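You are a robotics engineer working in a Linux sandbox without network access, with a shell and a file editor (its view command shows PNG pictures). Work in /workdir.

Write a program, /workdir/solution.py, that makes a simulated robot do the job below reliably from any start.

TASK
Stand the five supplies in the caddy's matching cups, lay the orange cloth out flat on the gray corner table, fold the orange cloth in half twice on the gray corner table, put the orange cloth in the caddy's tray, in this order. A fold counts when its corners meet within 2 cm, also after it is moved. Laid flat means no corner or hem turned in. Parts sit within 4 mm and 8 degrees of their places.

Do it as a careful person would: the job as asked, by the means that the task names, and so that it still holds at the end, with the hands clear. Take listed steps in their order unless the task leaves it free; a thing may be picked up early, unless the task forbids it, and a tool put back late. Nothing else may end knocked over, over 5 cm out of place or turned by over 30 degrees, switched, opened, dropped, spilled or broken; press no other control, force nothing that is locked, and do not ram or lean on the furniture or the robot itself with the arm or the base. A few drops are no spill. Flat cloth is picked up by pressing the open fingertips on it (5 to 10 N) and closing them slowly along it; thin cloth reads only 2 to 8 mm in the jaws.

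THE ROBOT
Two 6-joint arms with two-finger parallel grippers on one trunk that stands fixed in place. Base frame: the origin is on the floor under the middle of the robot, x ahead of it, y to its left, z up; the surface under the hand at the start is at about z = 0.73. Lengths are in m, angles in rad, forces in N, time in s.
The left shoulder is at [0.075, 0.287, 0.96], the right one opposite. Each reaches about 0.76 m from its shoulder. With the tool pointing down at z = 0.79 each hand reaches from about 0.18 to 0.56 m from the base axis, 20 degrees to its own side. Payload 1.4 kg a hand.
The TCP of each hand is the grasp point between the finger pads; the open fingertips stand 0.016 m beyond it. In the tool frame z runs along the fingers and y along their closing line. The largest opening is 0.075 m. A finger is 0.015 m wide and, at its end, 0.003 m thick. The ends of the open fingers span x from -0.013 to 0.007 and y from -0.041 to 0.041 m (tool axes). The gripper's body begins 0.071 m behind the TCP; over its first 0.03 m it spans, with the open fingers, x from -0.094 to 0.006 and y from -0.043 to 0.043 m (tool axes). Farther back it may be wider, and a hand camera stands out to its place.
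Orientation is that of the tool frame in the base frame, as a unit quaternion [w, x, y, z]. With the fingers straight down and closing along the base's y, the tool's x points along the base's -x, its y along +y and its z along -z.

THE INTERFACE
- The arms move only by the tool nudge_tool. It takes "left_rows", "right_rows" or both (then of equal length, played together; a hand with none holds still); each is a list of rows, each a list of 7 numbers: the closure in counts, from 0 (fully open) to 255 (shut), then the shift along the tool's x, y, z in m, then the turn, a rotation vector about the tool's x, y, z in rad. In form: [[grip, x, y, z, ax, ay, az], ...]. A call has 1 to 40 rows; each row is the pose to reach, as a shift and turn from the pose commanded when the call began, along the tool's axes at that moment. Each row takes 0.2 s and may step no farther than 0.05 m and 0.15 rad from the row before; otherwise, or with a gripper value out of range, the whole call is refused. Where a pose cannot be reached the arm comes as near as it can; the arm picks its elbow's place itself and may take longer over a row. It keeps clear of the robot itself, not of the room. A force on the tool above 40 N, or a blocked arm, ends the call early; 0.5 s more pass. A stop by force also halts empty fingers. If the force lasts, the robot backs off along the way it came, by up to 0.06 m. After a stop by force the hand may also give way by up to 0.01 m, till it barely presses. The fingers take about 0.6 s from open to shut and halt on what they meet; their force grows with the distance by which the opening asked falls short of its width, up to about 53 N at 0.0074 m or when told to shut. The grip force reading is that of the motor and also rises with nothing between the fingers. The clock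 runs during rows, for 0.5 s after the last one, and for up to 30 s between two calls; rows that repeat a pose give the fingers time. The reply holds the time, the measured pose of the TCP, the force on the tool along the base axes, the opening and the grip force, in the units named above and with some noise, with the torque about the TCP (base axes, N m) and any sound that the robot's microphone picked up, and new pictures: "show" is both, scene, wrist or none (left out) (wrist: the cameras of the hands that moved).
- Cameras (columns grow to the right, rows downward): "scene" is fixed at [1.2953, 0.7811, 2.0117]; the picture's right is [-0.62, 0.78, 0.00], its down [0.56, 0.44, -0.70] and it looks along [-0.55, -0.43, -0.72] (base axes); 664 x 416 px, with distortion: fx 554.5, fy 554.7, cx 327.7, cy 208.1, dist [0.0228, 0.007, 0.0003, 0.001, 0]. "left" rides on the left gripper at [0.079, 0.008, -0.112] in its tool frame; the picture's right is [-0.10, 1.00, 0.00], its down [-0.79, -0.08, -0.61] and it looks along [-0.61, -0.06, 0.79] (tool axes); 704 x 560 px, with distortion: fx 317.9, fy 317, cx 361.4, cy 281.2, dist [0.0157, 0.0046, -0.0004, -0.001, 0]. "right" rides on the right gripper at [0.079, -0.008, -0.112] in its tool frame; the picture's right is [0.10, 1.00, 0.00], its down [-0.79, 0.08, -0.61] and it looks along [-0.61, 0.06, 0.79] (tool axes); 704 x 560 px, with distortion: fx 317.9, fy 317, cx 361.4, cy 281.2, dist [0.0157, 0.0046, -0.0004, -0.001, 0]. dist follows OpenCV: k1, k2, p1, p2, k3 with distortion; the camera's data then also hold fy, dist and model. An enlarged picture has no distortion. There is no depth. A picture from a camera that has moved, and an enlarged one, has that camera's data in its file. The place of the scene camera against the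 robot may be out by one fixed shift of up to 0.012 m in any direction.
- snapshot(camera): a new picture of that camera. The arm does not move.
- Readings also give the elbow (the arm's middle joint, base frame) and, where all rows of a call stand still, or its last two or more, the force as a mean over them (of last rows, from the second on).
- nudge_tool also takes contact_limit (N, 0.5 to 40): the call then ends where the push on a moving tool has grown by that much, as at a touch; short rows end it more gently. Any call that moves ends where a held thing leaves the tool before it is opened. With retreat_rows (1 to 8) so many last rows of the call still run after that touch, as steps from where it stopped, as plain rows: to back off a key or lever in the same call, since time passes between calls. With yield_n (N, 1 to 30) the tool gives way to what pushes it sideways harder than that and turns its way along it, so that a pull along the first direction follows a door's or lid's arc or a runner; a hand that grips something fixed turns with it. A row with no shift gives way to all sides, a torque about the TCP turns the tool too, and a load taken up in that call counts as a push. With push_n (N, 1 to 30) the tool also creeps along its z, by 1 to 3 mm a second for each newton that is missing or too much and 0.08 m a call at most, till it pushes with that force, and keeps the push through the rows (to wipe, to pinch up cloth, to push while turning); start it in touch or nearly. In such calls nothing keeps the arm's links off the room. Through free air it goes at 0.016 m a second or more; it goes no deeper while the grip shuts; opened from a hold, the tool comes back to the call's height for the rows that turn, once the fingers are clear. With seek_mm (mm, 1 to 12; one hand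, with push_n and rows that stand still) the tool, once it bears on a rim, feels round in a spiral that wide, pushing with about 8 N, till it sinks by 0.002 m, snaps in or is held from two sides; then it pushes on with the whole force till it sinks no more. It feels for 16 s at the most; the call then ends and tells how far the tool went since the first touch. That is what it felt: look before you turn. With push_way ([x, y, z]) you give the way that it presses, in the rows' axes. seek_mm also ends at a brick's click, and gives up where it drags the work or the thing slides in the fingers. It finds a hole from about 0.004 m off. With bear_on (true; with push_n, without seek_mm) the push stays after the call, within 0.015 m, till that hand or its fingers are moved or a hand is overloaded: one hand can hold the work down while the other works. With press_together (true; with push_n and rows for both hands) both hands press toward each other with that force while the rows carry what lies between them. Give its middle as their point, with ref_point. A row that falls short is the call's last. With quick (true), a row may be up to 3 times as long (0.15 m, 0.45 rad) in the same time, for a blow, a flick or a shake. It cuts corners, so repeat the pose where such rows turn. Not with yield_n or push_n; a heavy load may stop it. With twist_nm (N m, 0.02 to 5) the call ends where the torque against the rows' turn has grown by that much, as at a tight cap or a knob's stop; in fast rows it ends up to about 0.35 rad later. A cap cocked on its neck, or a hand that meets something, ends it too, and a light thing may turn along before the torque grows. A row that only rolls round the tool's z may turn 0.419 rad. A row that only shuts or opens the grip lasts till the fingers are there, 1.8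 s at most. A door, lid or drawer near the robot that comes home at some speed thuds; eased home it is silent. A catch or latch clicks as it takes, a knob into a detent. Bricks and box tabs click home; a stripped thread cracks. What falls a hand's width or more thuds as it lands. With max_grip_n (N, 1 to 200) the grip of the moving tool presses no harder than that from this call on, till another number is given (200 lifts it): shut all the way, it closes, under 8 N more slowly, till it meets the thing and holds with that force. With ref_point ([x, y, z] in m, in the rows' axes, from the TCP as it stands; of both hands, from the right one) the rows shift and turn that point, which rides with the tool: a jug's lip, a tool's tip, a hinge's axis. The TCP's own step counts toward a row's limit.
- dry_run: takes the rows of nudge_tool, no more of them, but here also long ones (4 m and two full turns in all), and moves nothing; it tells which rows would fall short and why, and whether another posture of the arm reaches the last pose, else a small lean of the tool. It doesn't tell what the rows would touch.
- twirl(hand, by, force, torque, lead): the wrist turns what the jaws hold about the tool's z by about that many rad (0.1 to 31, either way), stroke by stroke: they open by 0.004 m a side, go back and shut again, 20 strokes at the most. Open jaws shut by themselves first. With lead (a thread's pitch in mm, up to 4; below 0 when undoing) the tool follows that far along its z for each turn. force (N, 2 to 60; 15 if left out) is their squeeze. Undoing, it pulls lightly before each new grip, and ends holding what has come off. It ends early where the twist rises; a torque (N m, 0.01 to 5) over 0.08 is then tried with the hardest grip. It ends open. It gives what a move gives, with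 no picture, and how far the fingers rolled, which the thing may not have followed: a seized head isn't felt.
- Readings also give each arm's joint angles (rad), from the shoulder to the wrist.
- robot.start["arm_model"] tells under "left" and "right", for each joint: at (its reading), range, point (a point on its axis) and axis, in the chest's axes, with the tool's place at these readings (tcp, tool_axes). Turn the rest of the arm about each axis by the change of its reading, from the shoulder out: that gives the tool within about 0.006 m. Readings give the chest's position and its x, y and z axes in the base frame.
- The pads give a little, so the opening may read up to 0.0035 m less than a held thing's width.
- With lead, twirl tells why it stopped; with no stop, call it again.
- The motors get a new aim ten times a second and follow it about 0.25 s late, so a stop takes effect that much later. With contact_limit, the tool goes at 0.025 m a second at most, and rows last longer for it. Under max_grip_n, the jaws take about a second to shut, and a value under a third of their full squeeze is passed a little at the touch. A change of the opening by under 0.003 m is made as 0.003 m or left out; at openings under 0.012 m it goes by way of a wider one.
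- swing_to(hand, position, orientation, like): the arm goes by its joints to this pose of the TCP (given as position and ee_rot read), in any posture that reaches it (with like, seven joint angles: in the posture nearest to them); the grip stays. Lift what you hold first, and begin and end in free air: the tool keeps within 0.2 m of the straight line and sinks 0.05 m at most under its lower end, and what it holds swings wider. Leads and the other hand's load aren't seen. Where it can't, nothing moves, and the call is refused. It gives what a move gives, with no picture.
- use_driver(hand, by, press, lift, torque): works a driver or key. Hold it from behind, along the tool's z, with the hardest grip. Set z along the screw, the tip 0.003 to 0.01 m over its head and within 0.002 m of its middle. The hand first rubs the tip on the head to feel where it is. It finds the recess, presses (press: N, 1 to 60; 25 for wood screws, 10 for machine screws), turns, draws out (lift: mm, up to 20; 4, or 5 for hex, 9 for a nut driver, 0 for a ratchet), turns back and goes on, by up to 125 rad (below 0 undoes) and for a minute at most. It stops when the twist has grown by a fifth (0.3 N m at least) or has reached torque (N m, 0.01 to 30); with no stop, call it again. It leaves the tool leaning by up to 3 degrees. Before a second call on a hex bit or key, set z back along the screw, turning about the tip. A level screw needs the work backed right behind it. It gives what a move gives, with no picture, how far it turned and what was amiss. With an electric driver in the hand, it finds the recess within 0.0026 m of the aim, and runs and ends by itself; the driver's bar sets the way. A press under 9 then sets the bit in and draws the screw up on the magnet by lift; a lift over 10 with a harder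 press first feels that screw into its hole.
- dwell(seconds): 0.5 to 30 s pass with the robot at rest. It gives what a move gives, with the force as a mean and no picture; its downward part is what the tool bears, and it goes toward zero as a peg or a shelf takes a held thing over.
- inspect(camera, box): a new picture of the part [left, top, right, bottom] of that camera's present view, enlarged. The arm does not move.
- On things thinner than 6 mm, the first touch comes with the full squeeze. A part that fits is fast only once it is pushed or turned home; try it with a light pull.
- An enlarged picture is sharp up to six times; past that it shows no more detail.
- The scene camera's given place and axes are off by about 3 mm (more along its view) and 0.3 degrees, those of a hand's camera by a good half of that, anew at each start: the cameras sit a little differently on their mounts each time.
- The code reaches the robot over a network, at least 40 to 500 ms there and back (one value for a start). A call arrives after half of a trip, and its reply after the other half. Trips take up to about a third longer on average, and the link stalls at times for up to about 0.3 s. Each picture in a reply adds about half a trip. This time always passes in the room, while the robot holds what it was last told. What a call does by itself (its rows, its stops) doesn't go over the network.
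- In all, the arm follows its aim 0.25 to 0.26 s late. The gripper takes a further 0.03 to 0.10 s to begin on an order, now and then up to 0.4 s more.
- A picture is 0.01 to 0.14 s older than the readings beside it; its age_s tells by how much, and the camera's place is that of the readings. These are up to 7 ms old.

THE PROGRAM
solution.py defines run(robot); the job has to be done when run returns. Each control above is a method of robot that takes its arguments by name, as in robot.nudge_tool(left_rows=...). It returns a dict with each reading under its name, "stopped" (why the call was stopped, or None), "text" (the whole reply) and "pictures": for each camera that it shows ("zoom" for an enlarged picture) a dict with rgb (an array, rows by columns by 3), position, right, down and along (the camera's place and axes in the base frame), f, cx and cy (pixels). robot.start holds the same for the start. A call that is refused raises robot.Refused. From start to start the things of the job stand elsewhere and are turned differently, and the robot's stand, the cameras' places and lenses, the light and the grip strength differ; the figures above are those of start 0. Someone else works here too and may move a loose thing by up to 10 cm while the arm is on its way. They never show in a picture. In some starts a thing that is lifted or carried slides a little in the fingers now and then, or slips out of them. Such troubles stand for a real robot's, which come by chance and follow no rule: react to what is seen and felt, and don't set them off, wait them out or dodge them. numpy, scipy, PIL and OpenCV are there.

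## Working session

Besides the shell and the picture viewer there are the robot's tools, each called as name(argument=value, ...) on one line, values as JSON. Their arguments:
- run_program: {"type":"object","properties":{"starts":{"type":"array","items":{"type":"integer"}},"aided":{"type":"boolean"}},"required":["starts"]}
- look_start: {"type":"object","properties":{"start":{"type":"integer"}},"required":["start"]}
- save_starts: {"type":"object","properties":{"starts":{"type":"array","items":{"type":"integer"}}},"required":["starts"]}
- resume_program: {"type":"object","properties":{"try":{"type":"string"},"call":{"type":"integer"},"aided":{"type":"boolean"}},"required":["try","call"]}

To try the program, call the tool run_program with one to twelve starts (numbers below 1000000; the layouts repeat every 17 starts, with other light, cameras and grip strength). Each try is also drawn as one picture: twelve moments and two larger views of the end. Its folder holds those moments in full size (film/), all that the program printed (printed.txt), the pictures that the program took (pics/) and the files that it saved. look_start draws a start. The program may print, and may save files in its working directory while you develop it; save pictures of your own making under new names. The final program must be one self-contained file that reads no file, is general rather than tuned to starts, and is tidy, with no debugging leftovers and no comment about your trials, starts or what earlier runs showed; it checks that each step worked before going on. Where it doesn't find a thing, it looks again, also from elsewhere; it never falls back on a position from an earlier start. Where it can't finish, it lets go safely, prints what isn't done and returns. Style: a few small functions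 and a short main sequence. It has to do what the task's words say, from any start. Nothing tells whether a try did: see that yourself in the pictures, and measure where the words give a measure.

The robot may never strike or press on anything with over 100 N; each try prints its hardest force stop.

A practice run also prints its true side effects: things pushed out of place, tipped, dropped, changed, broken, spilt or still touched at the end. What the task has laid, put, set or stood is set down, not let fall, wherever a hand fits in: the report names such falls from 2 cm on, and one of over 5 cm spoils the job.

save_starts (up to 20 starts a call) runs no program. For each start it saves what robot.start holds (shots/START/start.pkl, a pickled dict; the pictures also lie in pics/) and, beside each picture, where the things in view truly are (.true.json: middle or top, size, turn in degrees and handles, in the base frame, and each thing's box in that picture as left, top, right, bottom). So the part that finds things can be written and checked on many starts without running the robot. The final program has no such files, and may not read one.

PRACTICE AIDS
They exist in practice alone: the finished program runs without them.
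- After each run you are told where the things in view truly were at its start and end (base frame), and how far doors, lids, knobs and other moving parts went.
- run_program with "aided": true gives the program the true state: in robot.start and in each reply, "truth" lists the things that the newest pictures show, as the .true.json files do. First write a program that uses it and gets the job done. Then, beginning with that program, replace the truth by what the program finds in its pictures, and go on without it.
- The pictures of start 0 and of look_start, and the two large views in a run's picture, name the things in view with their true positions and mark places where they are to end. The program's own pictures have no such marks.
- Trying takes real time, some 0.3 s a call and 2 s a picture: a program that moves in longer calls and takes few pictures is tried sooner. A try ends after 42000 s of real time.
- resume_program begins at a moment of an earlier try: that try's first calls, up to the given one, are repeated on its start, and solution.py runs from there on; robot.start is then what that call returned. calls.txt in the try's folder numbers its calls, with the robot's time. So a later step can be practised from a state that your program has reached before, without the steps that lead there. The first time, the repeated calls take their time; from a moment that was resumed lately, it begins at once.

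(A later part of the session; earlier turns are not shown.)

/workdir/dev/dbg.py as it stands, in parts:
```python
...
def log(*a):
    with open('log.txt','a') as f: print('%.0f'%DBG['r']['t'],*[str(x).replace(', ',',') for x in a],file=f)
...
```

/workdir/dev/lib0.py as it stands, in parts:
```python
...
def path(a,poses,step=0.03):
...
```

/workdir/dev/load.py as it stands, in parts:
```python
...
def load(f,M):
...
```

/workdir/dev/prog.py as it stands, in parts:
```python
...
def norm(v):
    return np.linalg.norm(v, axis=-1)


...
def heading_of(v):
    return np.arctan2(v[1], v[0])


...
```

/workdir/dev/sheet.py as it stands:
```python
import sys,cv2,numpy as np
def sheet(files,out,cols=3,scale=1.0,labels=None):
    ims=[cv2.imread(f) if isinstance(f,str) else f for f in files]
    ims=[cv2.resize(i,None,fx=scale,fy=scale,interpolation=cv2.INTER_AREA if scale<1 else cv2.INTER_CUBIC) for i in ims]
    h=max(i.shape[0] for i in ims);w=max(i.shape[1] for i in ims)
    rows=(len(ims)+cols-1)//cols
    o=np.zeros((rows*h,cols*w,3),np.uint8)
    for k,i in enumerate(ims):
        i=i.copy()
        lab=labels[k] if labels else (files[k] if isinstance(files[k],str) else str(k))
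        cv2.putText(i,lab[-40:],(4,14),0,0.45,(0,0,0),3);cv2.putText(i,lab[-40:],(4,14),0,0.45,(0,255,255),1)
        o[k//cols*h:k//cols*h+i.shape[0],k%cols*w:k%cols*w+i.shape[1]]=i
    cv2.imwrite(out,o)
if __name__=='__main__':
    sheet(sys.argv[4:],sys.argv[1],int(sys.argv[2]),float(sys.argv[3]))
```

View /tmp/a.png

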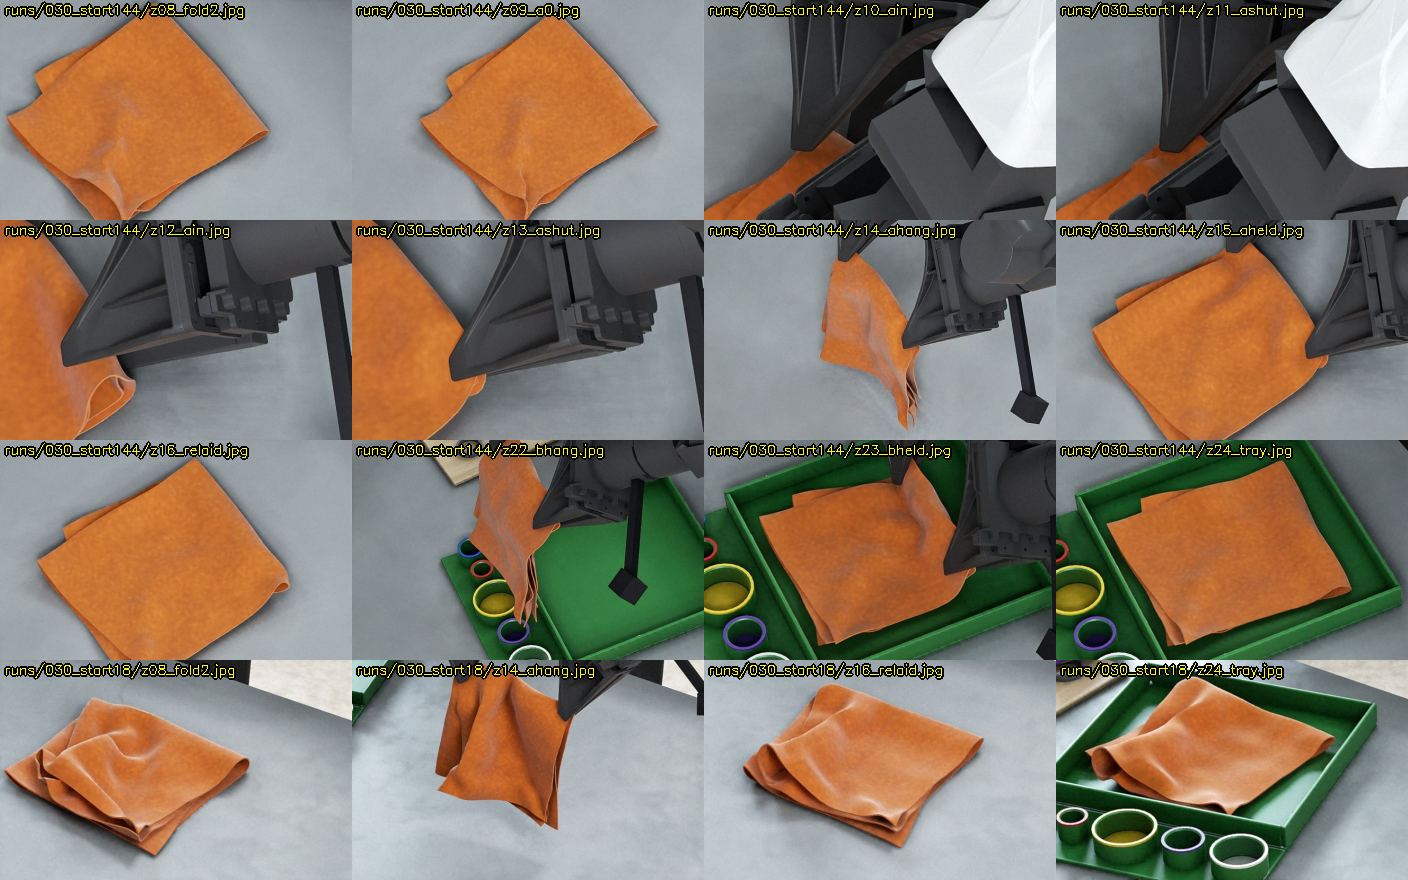

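View /tmp/b.png

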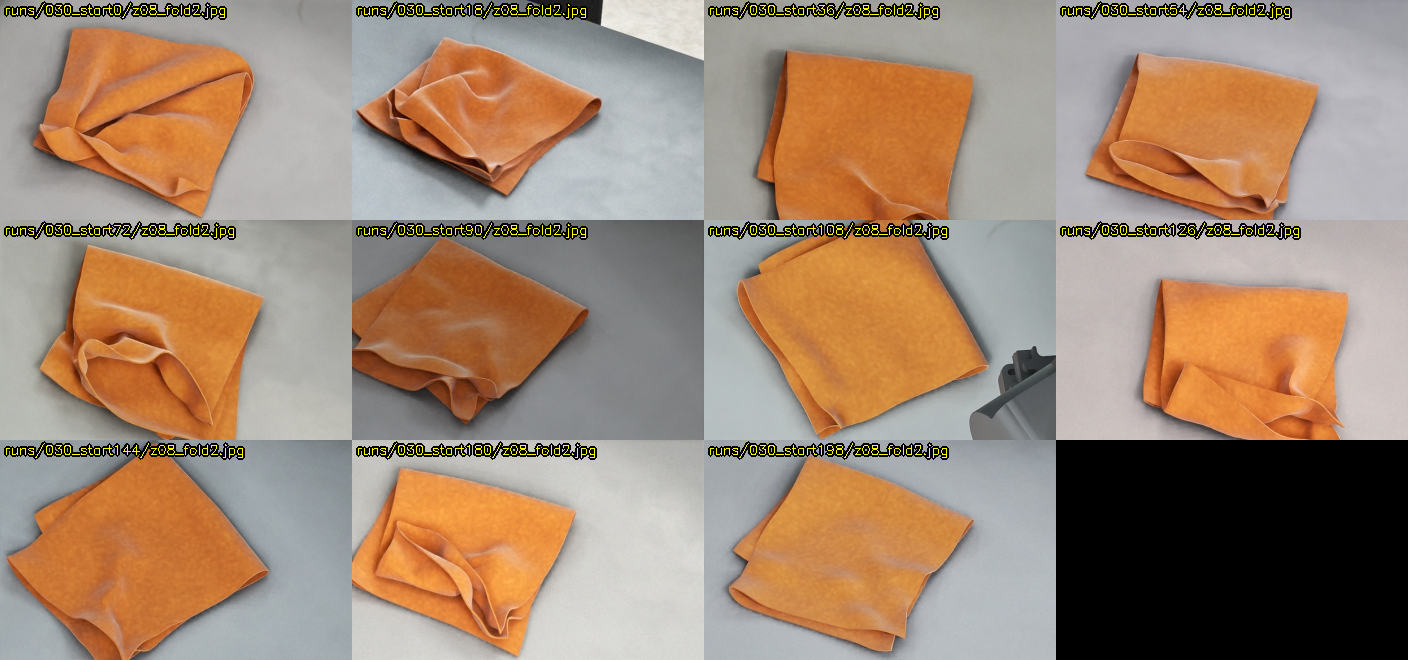

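```bash
cd /workdir
python dev/sheet.py /tmp/a.png 4 .53 runs/030_start{36,72,108,126,198}/z{09,14,15,16}*.jpg;  python dev/w5.py 4 170,20,600,340 030_start144:scoop/0/-3,scoop/0/-2,scoop/0/-1,scoop/0/0,scoop/1/-2,scoop/1/-1,scoop/1/0,hang/0/2 030_start126:scoop/0/-2,scoop/0/-1,scoop/1/-1,scoop/1/0
```

```text
(no output)
```

View /tmp/a.png

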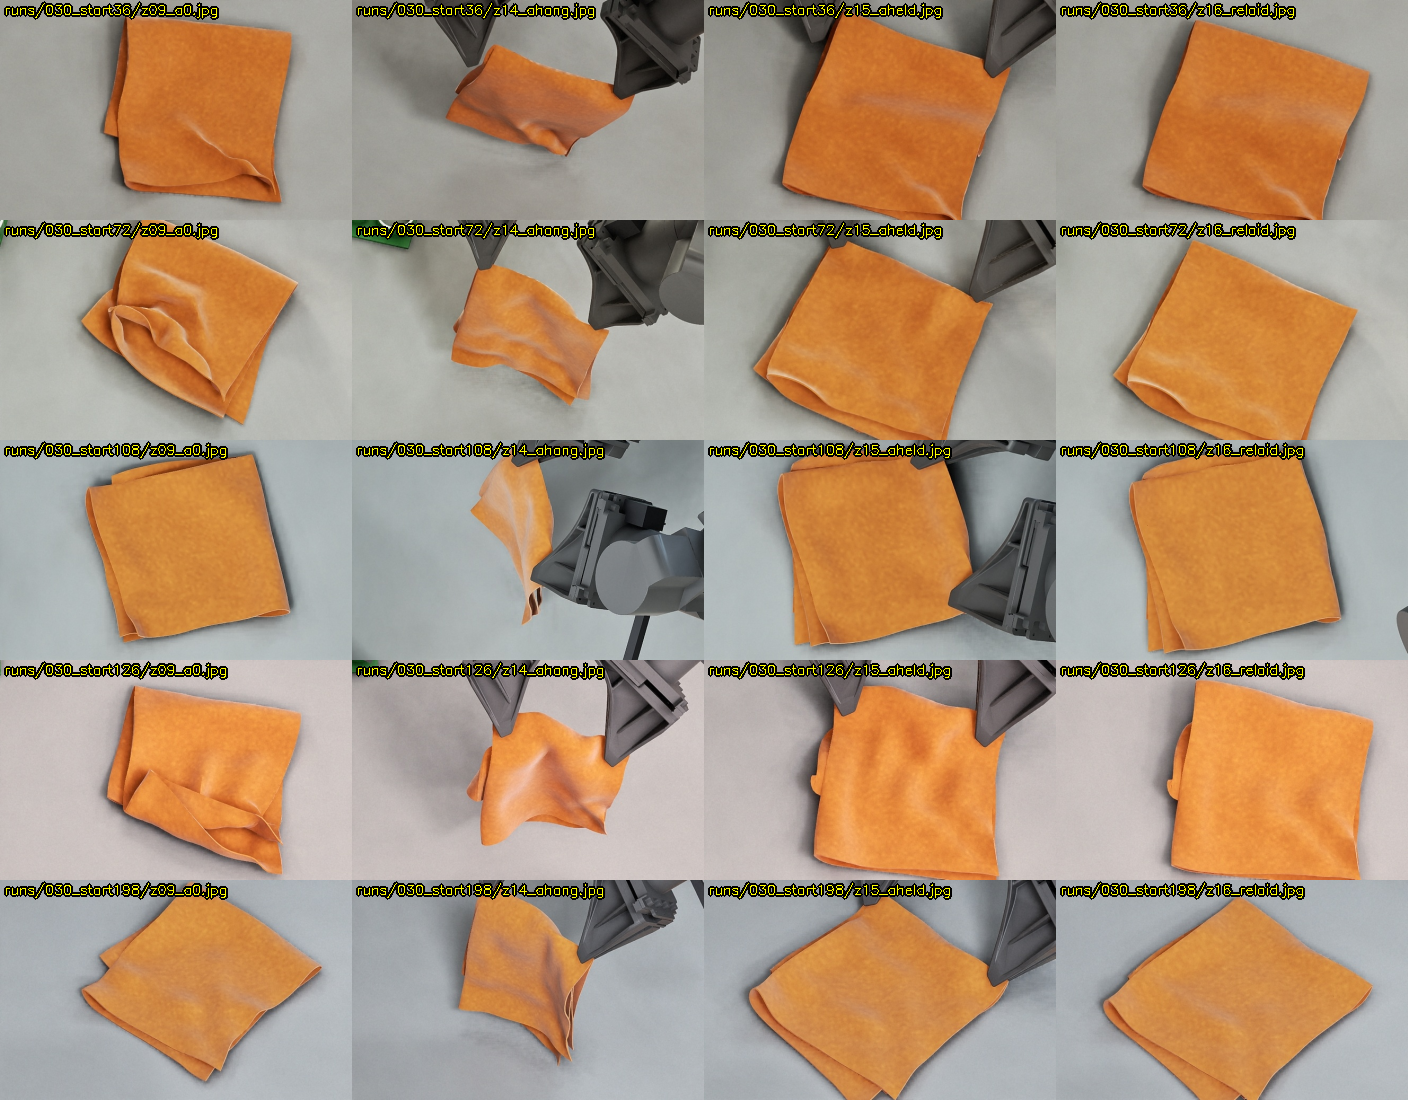

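View /workdir/dev/s1.png

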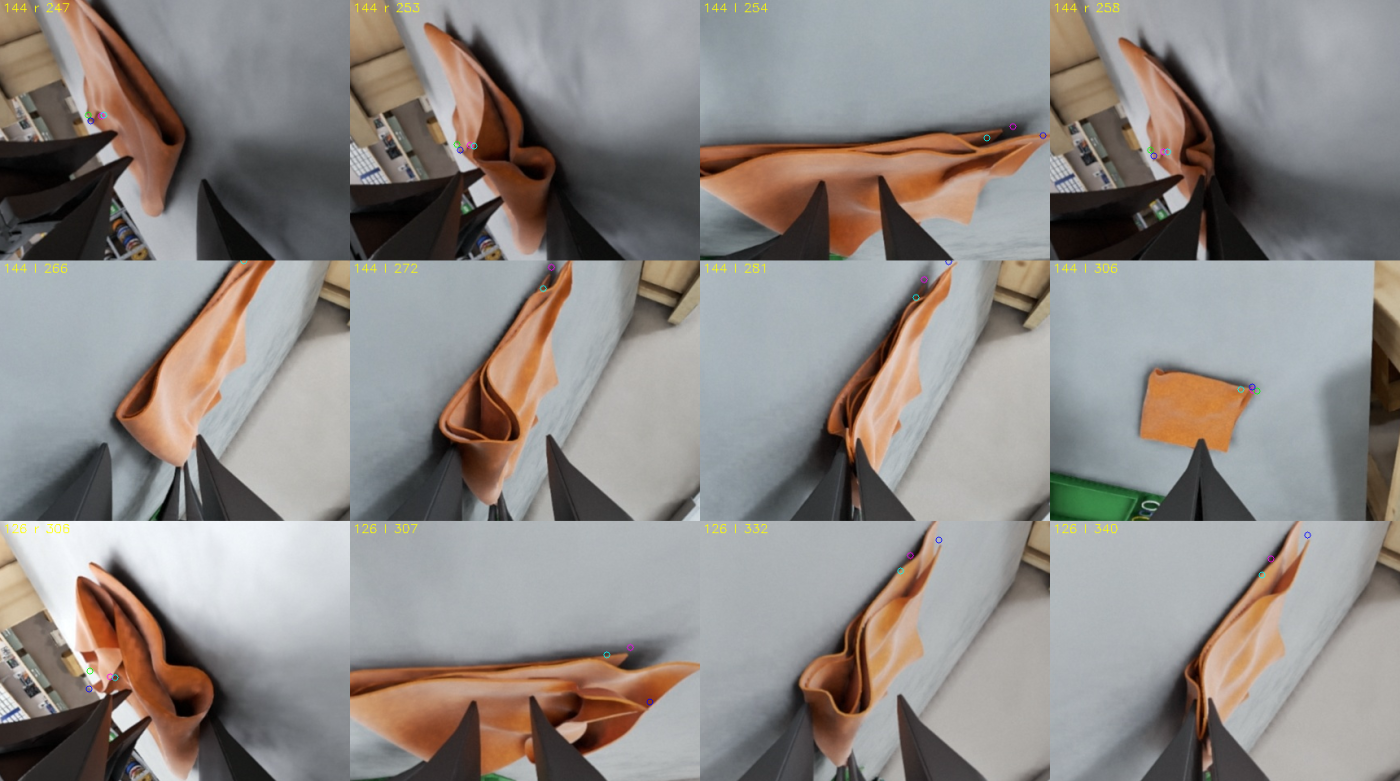

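```bash
cd /workdir; for s in 0 18 36 54 72 90 108 126 144 162 180 198; do echo $s $(grep "pinch" runs/030_start$s/log.txt | head -1 | cut -d' ' -f4-) $(grep -h "drawn\|rolled\|fold1" runs/030_start$s/log.txt | cut -d' ' -f2-); done
cat > dev/y3.py <<'E'
import sys; sys.path[:0]=['dev']
import prog as M; from prog import *; from load import *
mm=lambda v:np.round(np.array(v)*1e3).astype(int).tolist()
for d in sys.argv[1:]:
    es=load(f'runs/{d}/views.pkl',M); L=[l.split() for l in open(f'runs/{d}/log.txt')]; T={l[1]:float(l[0]) for l in L[::-1]}
    if 'down' not in T: continue
    o=[]
    for e in [[e for e in es if e['t']<T['seen']-6][-1],[e for e in es if e['t']<T['down']][-1],[e for e in es if e['t']>T['fold2']][0]]:
        t=next(t for t in e['truth'] if t['name']=='orange cloth'); C=np.array(t['corners']); C=C[np.argsort(-C[:,0])]; f=C[:2][np.argsort(C[:2,1])]; n=C[2:][np.argsort(C[2:,1])]
        o.append(f"far {mm(f[0,:2])} {mm(f[1,:2])} yaw {np.degrees(heading_of(f[1]-f[0]))-90:.0f}"+(f" near yaw {np.degrees(heading_of(n[1]-n[0]))-90:.0f} len {mm(norm((f-n)[:,:2]))}" if len(o)!=1 else ''))
    print(d[9:],*o,sep=' | ')
E
python dev/y3.py 030_start{18,36,54,72,90,108,126,144,180,198}; python dev/sheet.py /tmp/a.png 4 .53 runs/030_start{0,18,90,72,108,36}/z0[23]*.jpg
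```

```text
0 [8,12] [[1,1,-1],[0,1,3]] [2.1,2.3] [1.9,2.3] drawn [15,-20,15,-33] rolled [17,26] fold1 [[-13,5],[-8,7]] top 30
18 [9,12] [[-3,-3,-1],[0,1,4]] [2.2,2.4] [1.9,2.2] drawn [30,-14,9,-34] rolled [17,26] fold1 [[16,3],[-8,3]] top 27
36 [10,13] [[-1,0,1],[2,2,6]] [2.3,2.6] [2.3,2.6] drawn [12,-23,16,-23] rolled [17,32] fold1 [[-4,5],[-5,8]] top 14
54 [8,12] [[-1,-1,8],[0,1,3]] [2.2,2.5] [1.9,1.9] drawn [13,-19,19,-28] rolled [18,26] fold1 [[-2,6],[-5,9]] top 14
72 [9,10] [[0,0,4],[-3,0,3]] [2.1,1.8] [2.1,1.3] drawn [33,-19,15,-23] rolled [11,32] fold1 [[-1,-2],[-42,22]] top 21
90 [10,12] [[2,3,1],[0,1,5]] [2.2,2.5] [2.0,2.2] drawn [14,-22,11,-28] rolled [17,26] fold1 [[-15,6],[-7,7]] top 28
108 [8,11] [[-2,0,2],[-2,1,1]] [2.4,2.0] [2.0,1.7] drawn [31,-25,14,-38] rolled [15,26] fold1 [[-2,-3],[-29,-1]] top 17
126 [8,12] [[-2,-3,1],[-2,0,4]] [2.3,2.6] [2.0,2.6] drawn [26,-22,13,-26] rolled [9,26] fold1 [[-9,6],[-6,8]] top 16
144 [6,10] [[-1,-1,4],[1,2,4]] [2.3,2.7] [1.9,2.3] drawn [18,-21,18,-23] rolled [17,26] fold1 [[-5,4],[-8,8]] top 16
162 [6,10] [[-3,-4,-1],[0,0,2]] [2.3,2.3] [2.1,2.1] drawn [31,-19,10,-33]
180 [11,11] [[1,2,3],[-1,1,3]] [2.2,2.4] [1.9,2.2] drawn [15,-19,11,-28] rolled [17,26] fold1 [[-8,6],[-8,8]] top 14
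198 [6,13] [[-1,-2,3],[-2,1,4]] [2.4,2.4] [2.2,2.2] drawn [20,-20,11,-28] rolled [17,32] fold1 [[-2,4],[-7,10]] top 16
18 | far [629, 63] [653, 211] yaw -9 near yaw -5 len [293, 304] | far [463, 110] [445, 259] yaw 7 | far [463, 91] [483, 240] yaw -8 near yaw -1 len [123, 141]
36 | far [635, 80] [655, 230] yaw -8 near yaw -3 len [296, 308] | far [465, 103] [451, 253] yaw 5 | far [530, 117] [501, 242] yaw 13 near yaw 8 len [165, 153]
54 | far [634, 77] [654, 227] yaw -8 near yaw -2 len [294, 310] | far [468, 96] [456, 246] yaw 5 | far [503, 88] [486, 239] yaw 6 near yaw 18 len [127, 157]
72 | far [614, 127] [653, 282] yaw -14 near yaw -6 len [281, 303] | far [464, 182] [436, 342] yaw 10 | far [476, 178] [455, 342] yaw 7 near yaw 14 len [120, 140]
90 | far [637, 99] [649, 250] yaw -5 near yaw 0 len [290, 302] | far [481, 139] [447, 284] yaw 13 | far [531, 152] [481, 263] yaw 24 near yaw 24 len [155, 155]
108 | far [641, 145] [657, 292] yaw -6 near yaw -4 len [295, 301] | far [453, 162] [442, 310] yaw 4 | far [494, 187] [446, 307] yaw 22 near yaw 18 len [159, 150]
126 | far [635, 85] [662, 233] yaw -10 near yaw -8 len [297, 303] | far [444, 121] [434, 271] yaw 4 | far [449, 124] [447, 285] yaw 1 near yaw 11 len [117, 147]
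144 | far [635, 64] [663, 212] yaw -11 near yaw -8 len [296, 302] | far [471, 110] [456, 258] yaw 6 | far [517, 116] [499, 252] yaw 8 near yaw 6 len [160, 155]
180 | far [633, 66] [657, 215] yaw -9 near yaw -7 len [295, 302] | far [464, 103] [447, 252] yaw 7 | far [517, 95] [471, 238] yaw 18 near yaw 27 len [116, 141]
198 | far [635, 69] [658, 219] yaw -9 near yaw -4 len [297, 310] | far [452, 94] [443, 244] yaw 3 | far [521, 118] [474, 246] yaw 20 near yaw 19 len [160, 157]
```

View /tmp/a.png

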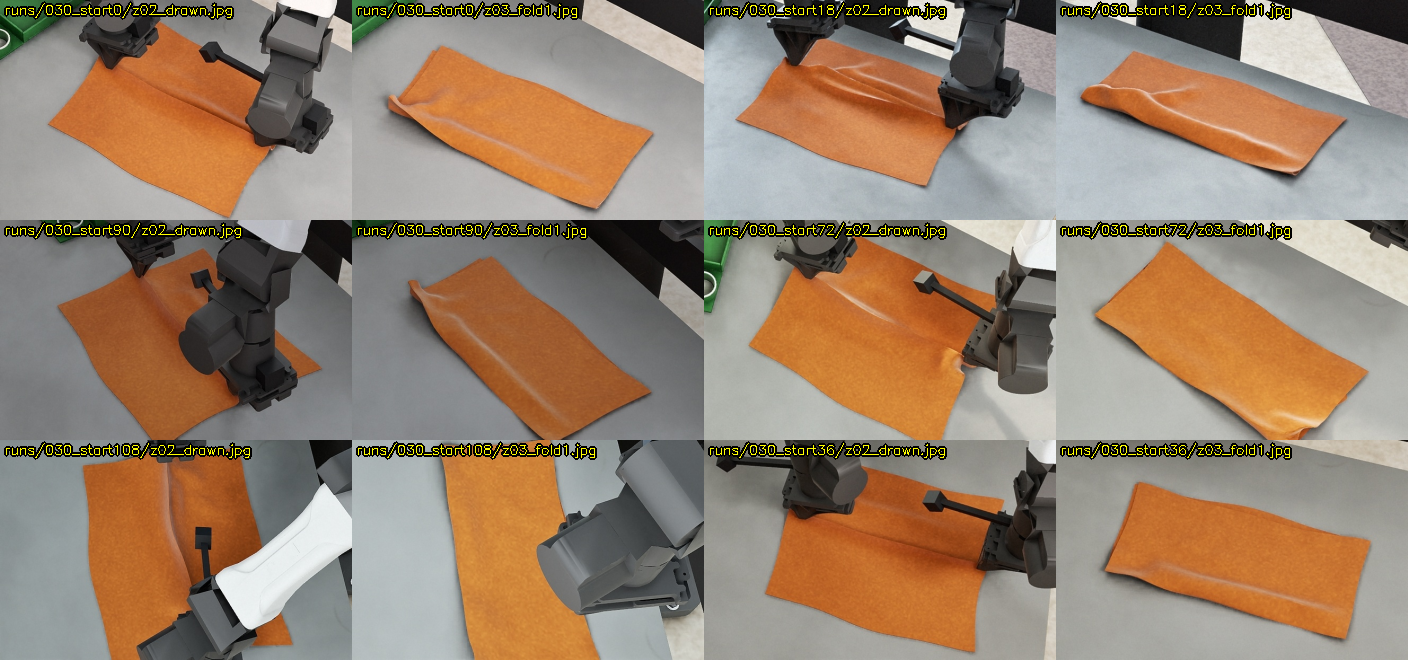

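```bash
cd /workdir; for r in 022 023 024 025 026; do echo == $r; for s in 0 18 36 54 72 90 108 126 144 162 180 198; do echo $s $(grep "pinch" runs/${r}_start$s/log.txt | head -1 | cut -d' ' -f4- | cut -c1-70) $(grep -h "fold1" runs/${r}_start$s/log.txt | head -1| cut -d' ' -f3- | cut -c1-40); done; done; grep -h " one " runs/030*/log.txt | cut -c1-50; grep -n "spots\|inset\|INSET\|def drape" dev/exp15.py dev/exp16.py dev/base17.py | head -30
```

```text
== 022
0 [6,12] [[-1,-1,0],[-1,0,3]] [2.1,2.5] [1.9,2.3] span 273 [[-2,6,2],[-3,6,-1]] top 199 [1.9,2.3]
18 [6,12] [[-1,-3,-1],[1,1,4]] [2.4,2.4] [2.4,2.4] span 269 [[-15,6,9],[-4,2,1]] top 199 [2.4,2.4]
36 [7,12] [[-3,0,2],[2,2,5]] [2.1,1.8] [2.1,1.8] span 278 [[-1,5,1],[-27,8,-1]] top 200 [2.1,1.8]
54 [12,11] [[-1,1,7],[2,3,4]] [2.2,2.2] [2.2,2.2] span 272 [[-1,5,0],[-5,8,-4]] top 196 [2.2,2.2]
72 [11,10] [[0,2,4],[0,1,3]] [2.1,2.6] [1.8,2.3] span 264 [[-10,-3,21],[-21,-2,0]] top 190 [1.8,2.
90 [11,14] [[1,1,2],[-1,0,6]] [2.2,2.2] [2.2,2.2] span 274 [[-5,4,1],[-4,4,-2]] top 194 [2.2,2.2]
108 [10,7] [[-2,3,1],[-2,1,2]] [2.0,2.0] [2.0,1.7] span 271 [[-1,5,-1],[-18,11,-13]] top 195 [2.0,1.
126 [5,10] [[-3,-1,2],[1,2,5]] [2.0,2.3] [2.0,2.3] span 270 [[-26,-4,24],[-19,-8,1]] top 192 [2.0,2.
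144 [8,12] [[-1,0,4],[-2,0,3]] [2.3,2.7] [2.3,2.3] span 275 [[-5,5,0],[-4,5,-4]] top 194 [2.3,2.3]
162 [6,12] [[-3,-1,0],[-1,2,2]] [1.6,2.1] [1.6,1.8] span 274 [[-2,2,3],[-3,3,0]] top 196 [1.6,1.8]
180 [10,13] [[-1,1,4],[0,1,3]] [2.2,2.6] [1.9,2.4] span 272 [[-1,5,1],[-2,6,0]] top 198 [1.9,2.4]
198 [7,11] [[-1,-3,3],[0,0,4]] [2.0,2.4] [2.0,2.2] span 276 [[-1,5,3],[-5,6,-2]] top 198 [2.0,2.2]
== 023
0 [6,8] [[0,-1,0],[-2,0,4]] [2.1,2.1] [1.9,2.1] span 273 [[-9,2],[-24,4]] top 19
18 [8,7] [[-2,-2,-2],[1,2,4]] [2.4,2.4] [2.2,2.4] span 271 [[3,3],[-3,4]] top 16
36 [7,13] [[0,-1,2],[-1,1,5]] [2.6,2.1] [2.3,1.8] span 282 [[-6,5],[-5,11]] top 14
54 [12,12] [[0,0,7],[1,2,4]] [2.5,2.5] [2.2,2.2] span 272 [[-4,2],[-10,4]] top 14
72 [10,8] [[0,2,5],[-1,1,4]] [2.1,1.8] [2.1,1.8] span 274 [[-15,6],[-19,7]] top 29
90 [10,13] [[0,0,1],[-1,1,5]] [2.2,2.5] [2.2,2.5] span 275 [[-8,7],[-4,11]] top 16
108 [8,10] [[-1,-1,2],[-1,0,2]] [2.0,2.0] [2.0,2.0] span 273 [[-7,7],[-39,8]] top 20
126 [10,10] [[-1,-1,1],[1,1,5]] [2.3,2.6] [2.3,2.3] span 271 [[-23,9],[-3,9]] top 28
144 [9,11] [[0,1,5],[2,2,3]] [2.3,2.3] [1.9,1.9] span 275 [[-5,2],[-8,6]] top 14
162 [10,11] [[-1,3,-1],[0,1,2]] [2.3,2.3] [2.1,1.8] span 271 [[-1,8],[-5,11]] top 15
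180 [10,12] [[0,1,4],[-2,1,2]] [2.2,2.4] [1.9,2.4] span 273 [[-6,0],[-7,8]] top 14
198 [10,12] [[3,2,2],[-1,3,4]] [2.2,2.2] [2.0,1.8] span 274 [[-25,13],[-6,13]] top 29
== 024
0 [8,11] [[0,0,-1],[-1,1,3]] [2.1,2.3] [2.1,2.1] span 274 [[-8,7],[-4,8]] top 16
18 [6,12] [[-2,-2,-1],[-1,1,4]] [2.4,2.7] [2.2,2.4] span 270 [[11,1],[-4,2]] top 21
36 [9,14] [[-1,-1,1],[-2,1,5]] [2.3,2.1] [2.1,1.8] span 282 [[-7,7],[-5,7]] top 15
54 [13,11] [[1,2,7],[1,1,3]] [2.5,2.5] [2.2,2.2] span 270 [[-5,5],[-8,7]] top 14
72 [9,12] [[1,1,4],[-2,0,3]] [2.1,2.1] [2.1,1.8] span 275 [[-6,5],[-35,9]] top 19
90 [6,15] [[-1,-1,1],[0,0,5]] [2.2,2.5] [2.0,2.5] span 276 [[-7,6],[-7,7]] top 16
108 [10,11] [[0,1,0],[-2,1,2]] [2.0,2.0] [2.0,2.0] span 269 [[-19,7],[-6,9]] top 30
126 [7,10] [[-2,-2,1],[-1,1,5]] [2.3,2.6] [2.0,2.3] span 273 [[-4,1],[-7,2]] top 12
144 [10,13] [[0,2,4],[2,2,3]] [2.3,2.3] [2.3,1.9] span 275 [[-4,7],[-8,8]] top 14
162 [4,11] [[0,-2,1],[-1,2,2]] [1.8,2.3] [1.6,1.8] span 271 [[-4,2],[-35,6]] top 16
180 [10,11] [[2,4,4],[-1,1,2]] [2.2,2.6] [1.9,2.4] span 271 [[-8,7],[-5,9]] top 15
198 [10,12] [[1,2,3],[-1,0,4]] [2.2,2.4] [2.0,2.4] span 274 [[-8,3],[-8,8]] top 15
== 025
0 [6,12] [[-2,0,0],[0,1,3]] [2.1,1.7] [2.1,1.3] span 269 [[-4,1],[-15,6]] top 17
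18 [10,13] [[-1,0,-1],[0,2,4]] [2.2,1.9] [1.9,1.9] span 274 [[-25,12],[-2,14]] top 30
36 [9,12] [[-2,-2,1],[0,2,5]] [2.6,2.1] [2.6,1.3] span 280 [[-3,15],[-34,19]] top 18
54 [10,9] [[-1,-1,7],[1,2,4]] [2.5,2.5] [2.2,2.2] span 274 [[-3,2],[-20,3]] top 21
72 [10,11] [[0,1,4],[-2,0,3]] [2.1,2.1] [2.1,2.1] span 272 [[-5,15],[-1,14]] top 15
90 [12,14] [[2,1,1],[-1,-1,5]] [2.5,2.0] [2.2,1.7] span 272 [[-4,6],[-15,7]] top 18
108 [9,8] [[0,1,1],[-2,0,2]] [2.0,0.0] [2.0,0.0] span 270 [[0,-3],[-182,129]] top 48
126 [11,9] [[-3,-1,0],[4,1,5]] [2.0,2.6] [1.7,2.3] span 271 [[-3,-1],[-8,2]] top 12
144 [10,11] [[2,3,5],[3,1,3]] [2.3,2.7] [1.9,2.3] span 271 [[-6,7],[-7,7]] top 13
162 [7,11] [[-2,-2,0],[-1,1,2]] [1.8,2.1] [1.6,1.8] span 273 [[-2,1],[-17,3]] top 17
180 [11,12] [[1,4,3],[0,1,2]] [2.2,2.4] [1.9,2.2] span 273 [[-7,5],[-8,9]] top 16
198 [9,12] [[2,1,2],[-1,1,4]] [2.2,2.0] [2.0,2.0] span 273 [[-9,4],[-22,4]] top 16
== 026
0 [7,11] [[-3,-2,0],[0,1,3]] [2.5,2.5] [2.3,2.1] [[-2,3],[-7,7]] top 13
18 [9,14] [[-2,-2,-2],[0,1,4]] [2.4,2.4] [2.2,2.2] [[-6,3],[-8,8]] top 15
36 [8,12] [[-1,0,1],[0,2,4]] [2.3,2.6] [2.3,2.3] [[-4,6],[-5,8]] top 15
54 [13,10] [[1,2,8],[-1,1,3]] [2.2,2.5] [1.9,2.2] [[-3,5],[-7,8]] top 17
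72 [10,11] [[0,2,4],[0,1,3]] [2.1,2.6] [2.1,2.6] [[-5,5],[-10,6]] top 15
90 [9,14] [[0,1,0],[-1,1,5]] [2.2,2.5] [2.2,2.2] [[-6,3],[-8,8]] top 15
108 [10,10] [[-1,0,1],[-4,-1,2]] [2.4,1.4] [2.0,1.4] [[-2,-10],[-37,54]] top 22
126 [9,13] [[1,-3,1],[-1,1,4]] [2.3,2.3] [2.3,2.0] [[-6,4],[-6,6]] top 15
144 [11,12] [[0,1,4],[0,1,3]] [2.3,2.7] [1.9,2.3] [[-2,3],[-9,4]] top 14
162 [5,11] [[-3,-2,1],[0,0,2]] [1.8,2.3] [1.6,2.1] [[-1,0],[-38,7]] top 17
180 [10,13] [[0,1,4],[-1,2,3]] [2.2,2.4] [1.9,2.2] [[-2,3],[-36,7]] top 18
198 [12,12] [[2,2,2],[0,1,4]] [2.2,2.4] [2.0,2.4] [[-2,1],[-12,5]] top 13
125 one sides [146,316,154,301] mid [371,212] yaw 
128 one sides [154,302,154,298] mid [360,296] yaw 
153 one sides [154,300,154,300] mid [359,240] yaw 
125 one sides [152,302,158,302] mid [351,225] yaw 
141 one sides [136,300,160,296] mid [354,226] yaw 
142 one sides [154,302,156,300] mid [354,225] yaw 
131 one sides [152,300,154,300] mid [357,229] yaw 
127 one sides [154,304,152,308] mid [356,222] yaw 
135 one sides [146,296,150,306] mid [349,223] yaw 
152 one sides [152,295,157,302] mid [372,290] yaw 
128 one sides [156,303,152,299] mid [359,221] yaw 
dev/exp15.py:29:        rig=s.rig; above=lambda h:[tip_at(p,ax,h+rest) for p,ax in zip(s.spots,s.axes)]
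dev/exp15.py:34:            if not _: note.append([mm(fingertip(a.pose)-level(p,TABLE)) for a,p in zip(s.arms,s.spots)])
dev/exp15.py:40:        rig.set_fingers(s.arms,0,2,max_grip_n=200); s.spots=[fingertip(a.pose) for a in s.arms]; s.span=norm((s.spots[0]-s.spots[-1])[:2])
dev/exp15.py:42:        s.roll=0; s.room=Room(rig,.025); s.move([s.carrying(np.mean(s.spots,0),s.heading,lift+rest)],step=.012)
dev/exp15.py:44:        rig=s.rig; middle,start,hang=np.mean(s.spots,0),end-(length+run_up)*onward,length+.033+8*floor
dev/exp15.py:50:def drape(rig,cloth,insets,force,op,closing,end,name,n):
dev/exp15.py:53:    h=Grip(rig,(rig.right,rig.left),[a+insets[0]*v,b-insets[1]*v],heading_of(v)); h.approach(); note=[]
dev/exp15.py:56:        if e[0] is not None and e[1] is not None: u=unit(e[1]-e[0]); d=((e[0]+e[1])/2-h.spots[i])@u; h.spots[i]=h.spots[i]+d*u; note.append((mm(d),mm(norm(e[0]-e[1]))))
dev/exp15.py:58:        h.spots[i]=h.spots[i]-.003*ahead
dev/exp15.py:67:    h=Grip(rig,(rig.right,),[tip-d*r],heading_of(-r)); h.room=Room(rig,.06); h.axes=[h.poses(h.spots,h.heading,floor,.45)[0][1]]; rig.right.opening=.075
dev/exp15.py:68:    rig.move({rig.right:rig.right.route(tip_at(h.spots[0],h.axes[0],.07),TABLE+.17)},step=.045); rig.look(rig.right)
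dev/exp15.py:83:    h=gather(rig,*fan(rig,'fan',mid),d,force,0,.008); vecs(rig,'held',h.spots[0],.1); let_go(rig,h)
dev/exp15.py:84:    tip,r=fan(rig,'once',mid); h=gather(rig,tip,r,d,force,0,.04); o,a=rig.caddy; at=lambda x,y:o+a@[x,y,0]; p=h.spots[0]; goal=at(.055,-.085); out=unit(a@[1,-1,0])
dev/exp16.py:28:        rig=s.rig; above=lambda h:[tip_at(p,ax,h+rest) for p,ax in zip(s.spots,s.axes)]
dev/exp16.py:34:            if not _: note.append([mm(fingertip(a.pose)-level(p,TABLE)) for a,p in zip(s.arms,s.spots)])
dev/exp16.py:41:        rig.set_fingers(s.arms,0,2,max_grip_n=200); s.spots=[fingertip(a.pose) for a in s.arms]; s.span=norm((s.spots[0]-s.spots[-1])[:2])
dev/exp16.py:43:        if watch: vecs(rig,' drawn',np.mean(s.spots,0),3)
dev/exp16.py:44:        s.roll=0; s.room=Room(rig,.025); s.move([s.carrying(np.mean(s.spots,0),s.heading,lift+rest)],step=.012)
dev/exp16.py:46:        rig=s.rig; middle,start,hang=np.mean(s.spots,0),end-(length+run_up)*onward,length+.033+8*floor
dev/exp16.py:57:def drape(rig,cloth,insets,force,op,end,name,n,stretch,over):
dev/exp16.py:61:    h=Grip(rig,(rig.right,rig.left),[a+insets[0]*v,b-insets[1]*v],heading_of(v)); h.stretch=stretch; h.approach(); note=[]
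dev/exp16.py:64:        if e[0] is not None and e[1] is not None: u=unit(e[1]-e[0]); d=((e[0]+e[1])/2-h.spots[i])@u; h.spots[i]=h.spots[i]+d*u; note.append((mm(d),mm(norm(e[0]-e[1]))))
dev/exp16.py:66:        h.spots[i]=h.spots[i]-.003*ahead*(n==1)
dev/exp16.py:82:    rig=begin(robot); inset=(.018,.028)[k%2]; force=(8,14)[k//2%2]; over=(0,0,.025)[k//4]; again=(0,6,6)[k//4]; stretch=(.002,.005)[k%3>0]
dev/exp16.py:83:    log('inset',mm(inset),'force',force,'over',mm(over),'again',again,'stretch',mm(stretch))
dev/exp16.py:85:    h=drape(rig,cloth,(inset,.018),force,.04,end,'fold2',2,.001,over)
dev/base17.py:28:        rig=s.rig; above=lambda h:[tip_at(p,ax,h+rest) for p,ax in zip(s.spots,s.axes)]
dev/base17.py:34:            if not _: note.append([mm(fingertip(a.pose)-level(p,TABLE)) for a,p in zip(s.arms,s.spots)])
dev/base17.py:41:        rig.set_fingers(s.arms,0,2,max_grip_n=200); s.spots=[fingertip(a.pose) for a in s.arms]; s.span=norm((s.spots[0]-s.spots[-1])[:2])
dev/base17.py:43:        if watch: vecs(rig,' drawn',np.mean(s.spots,0),3)
```

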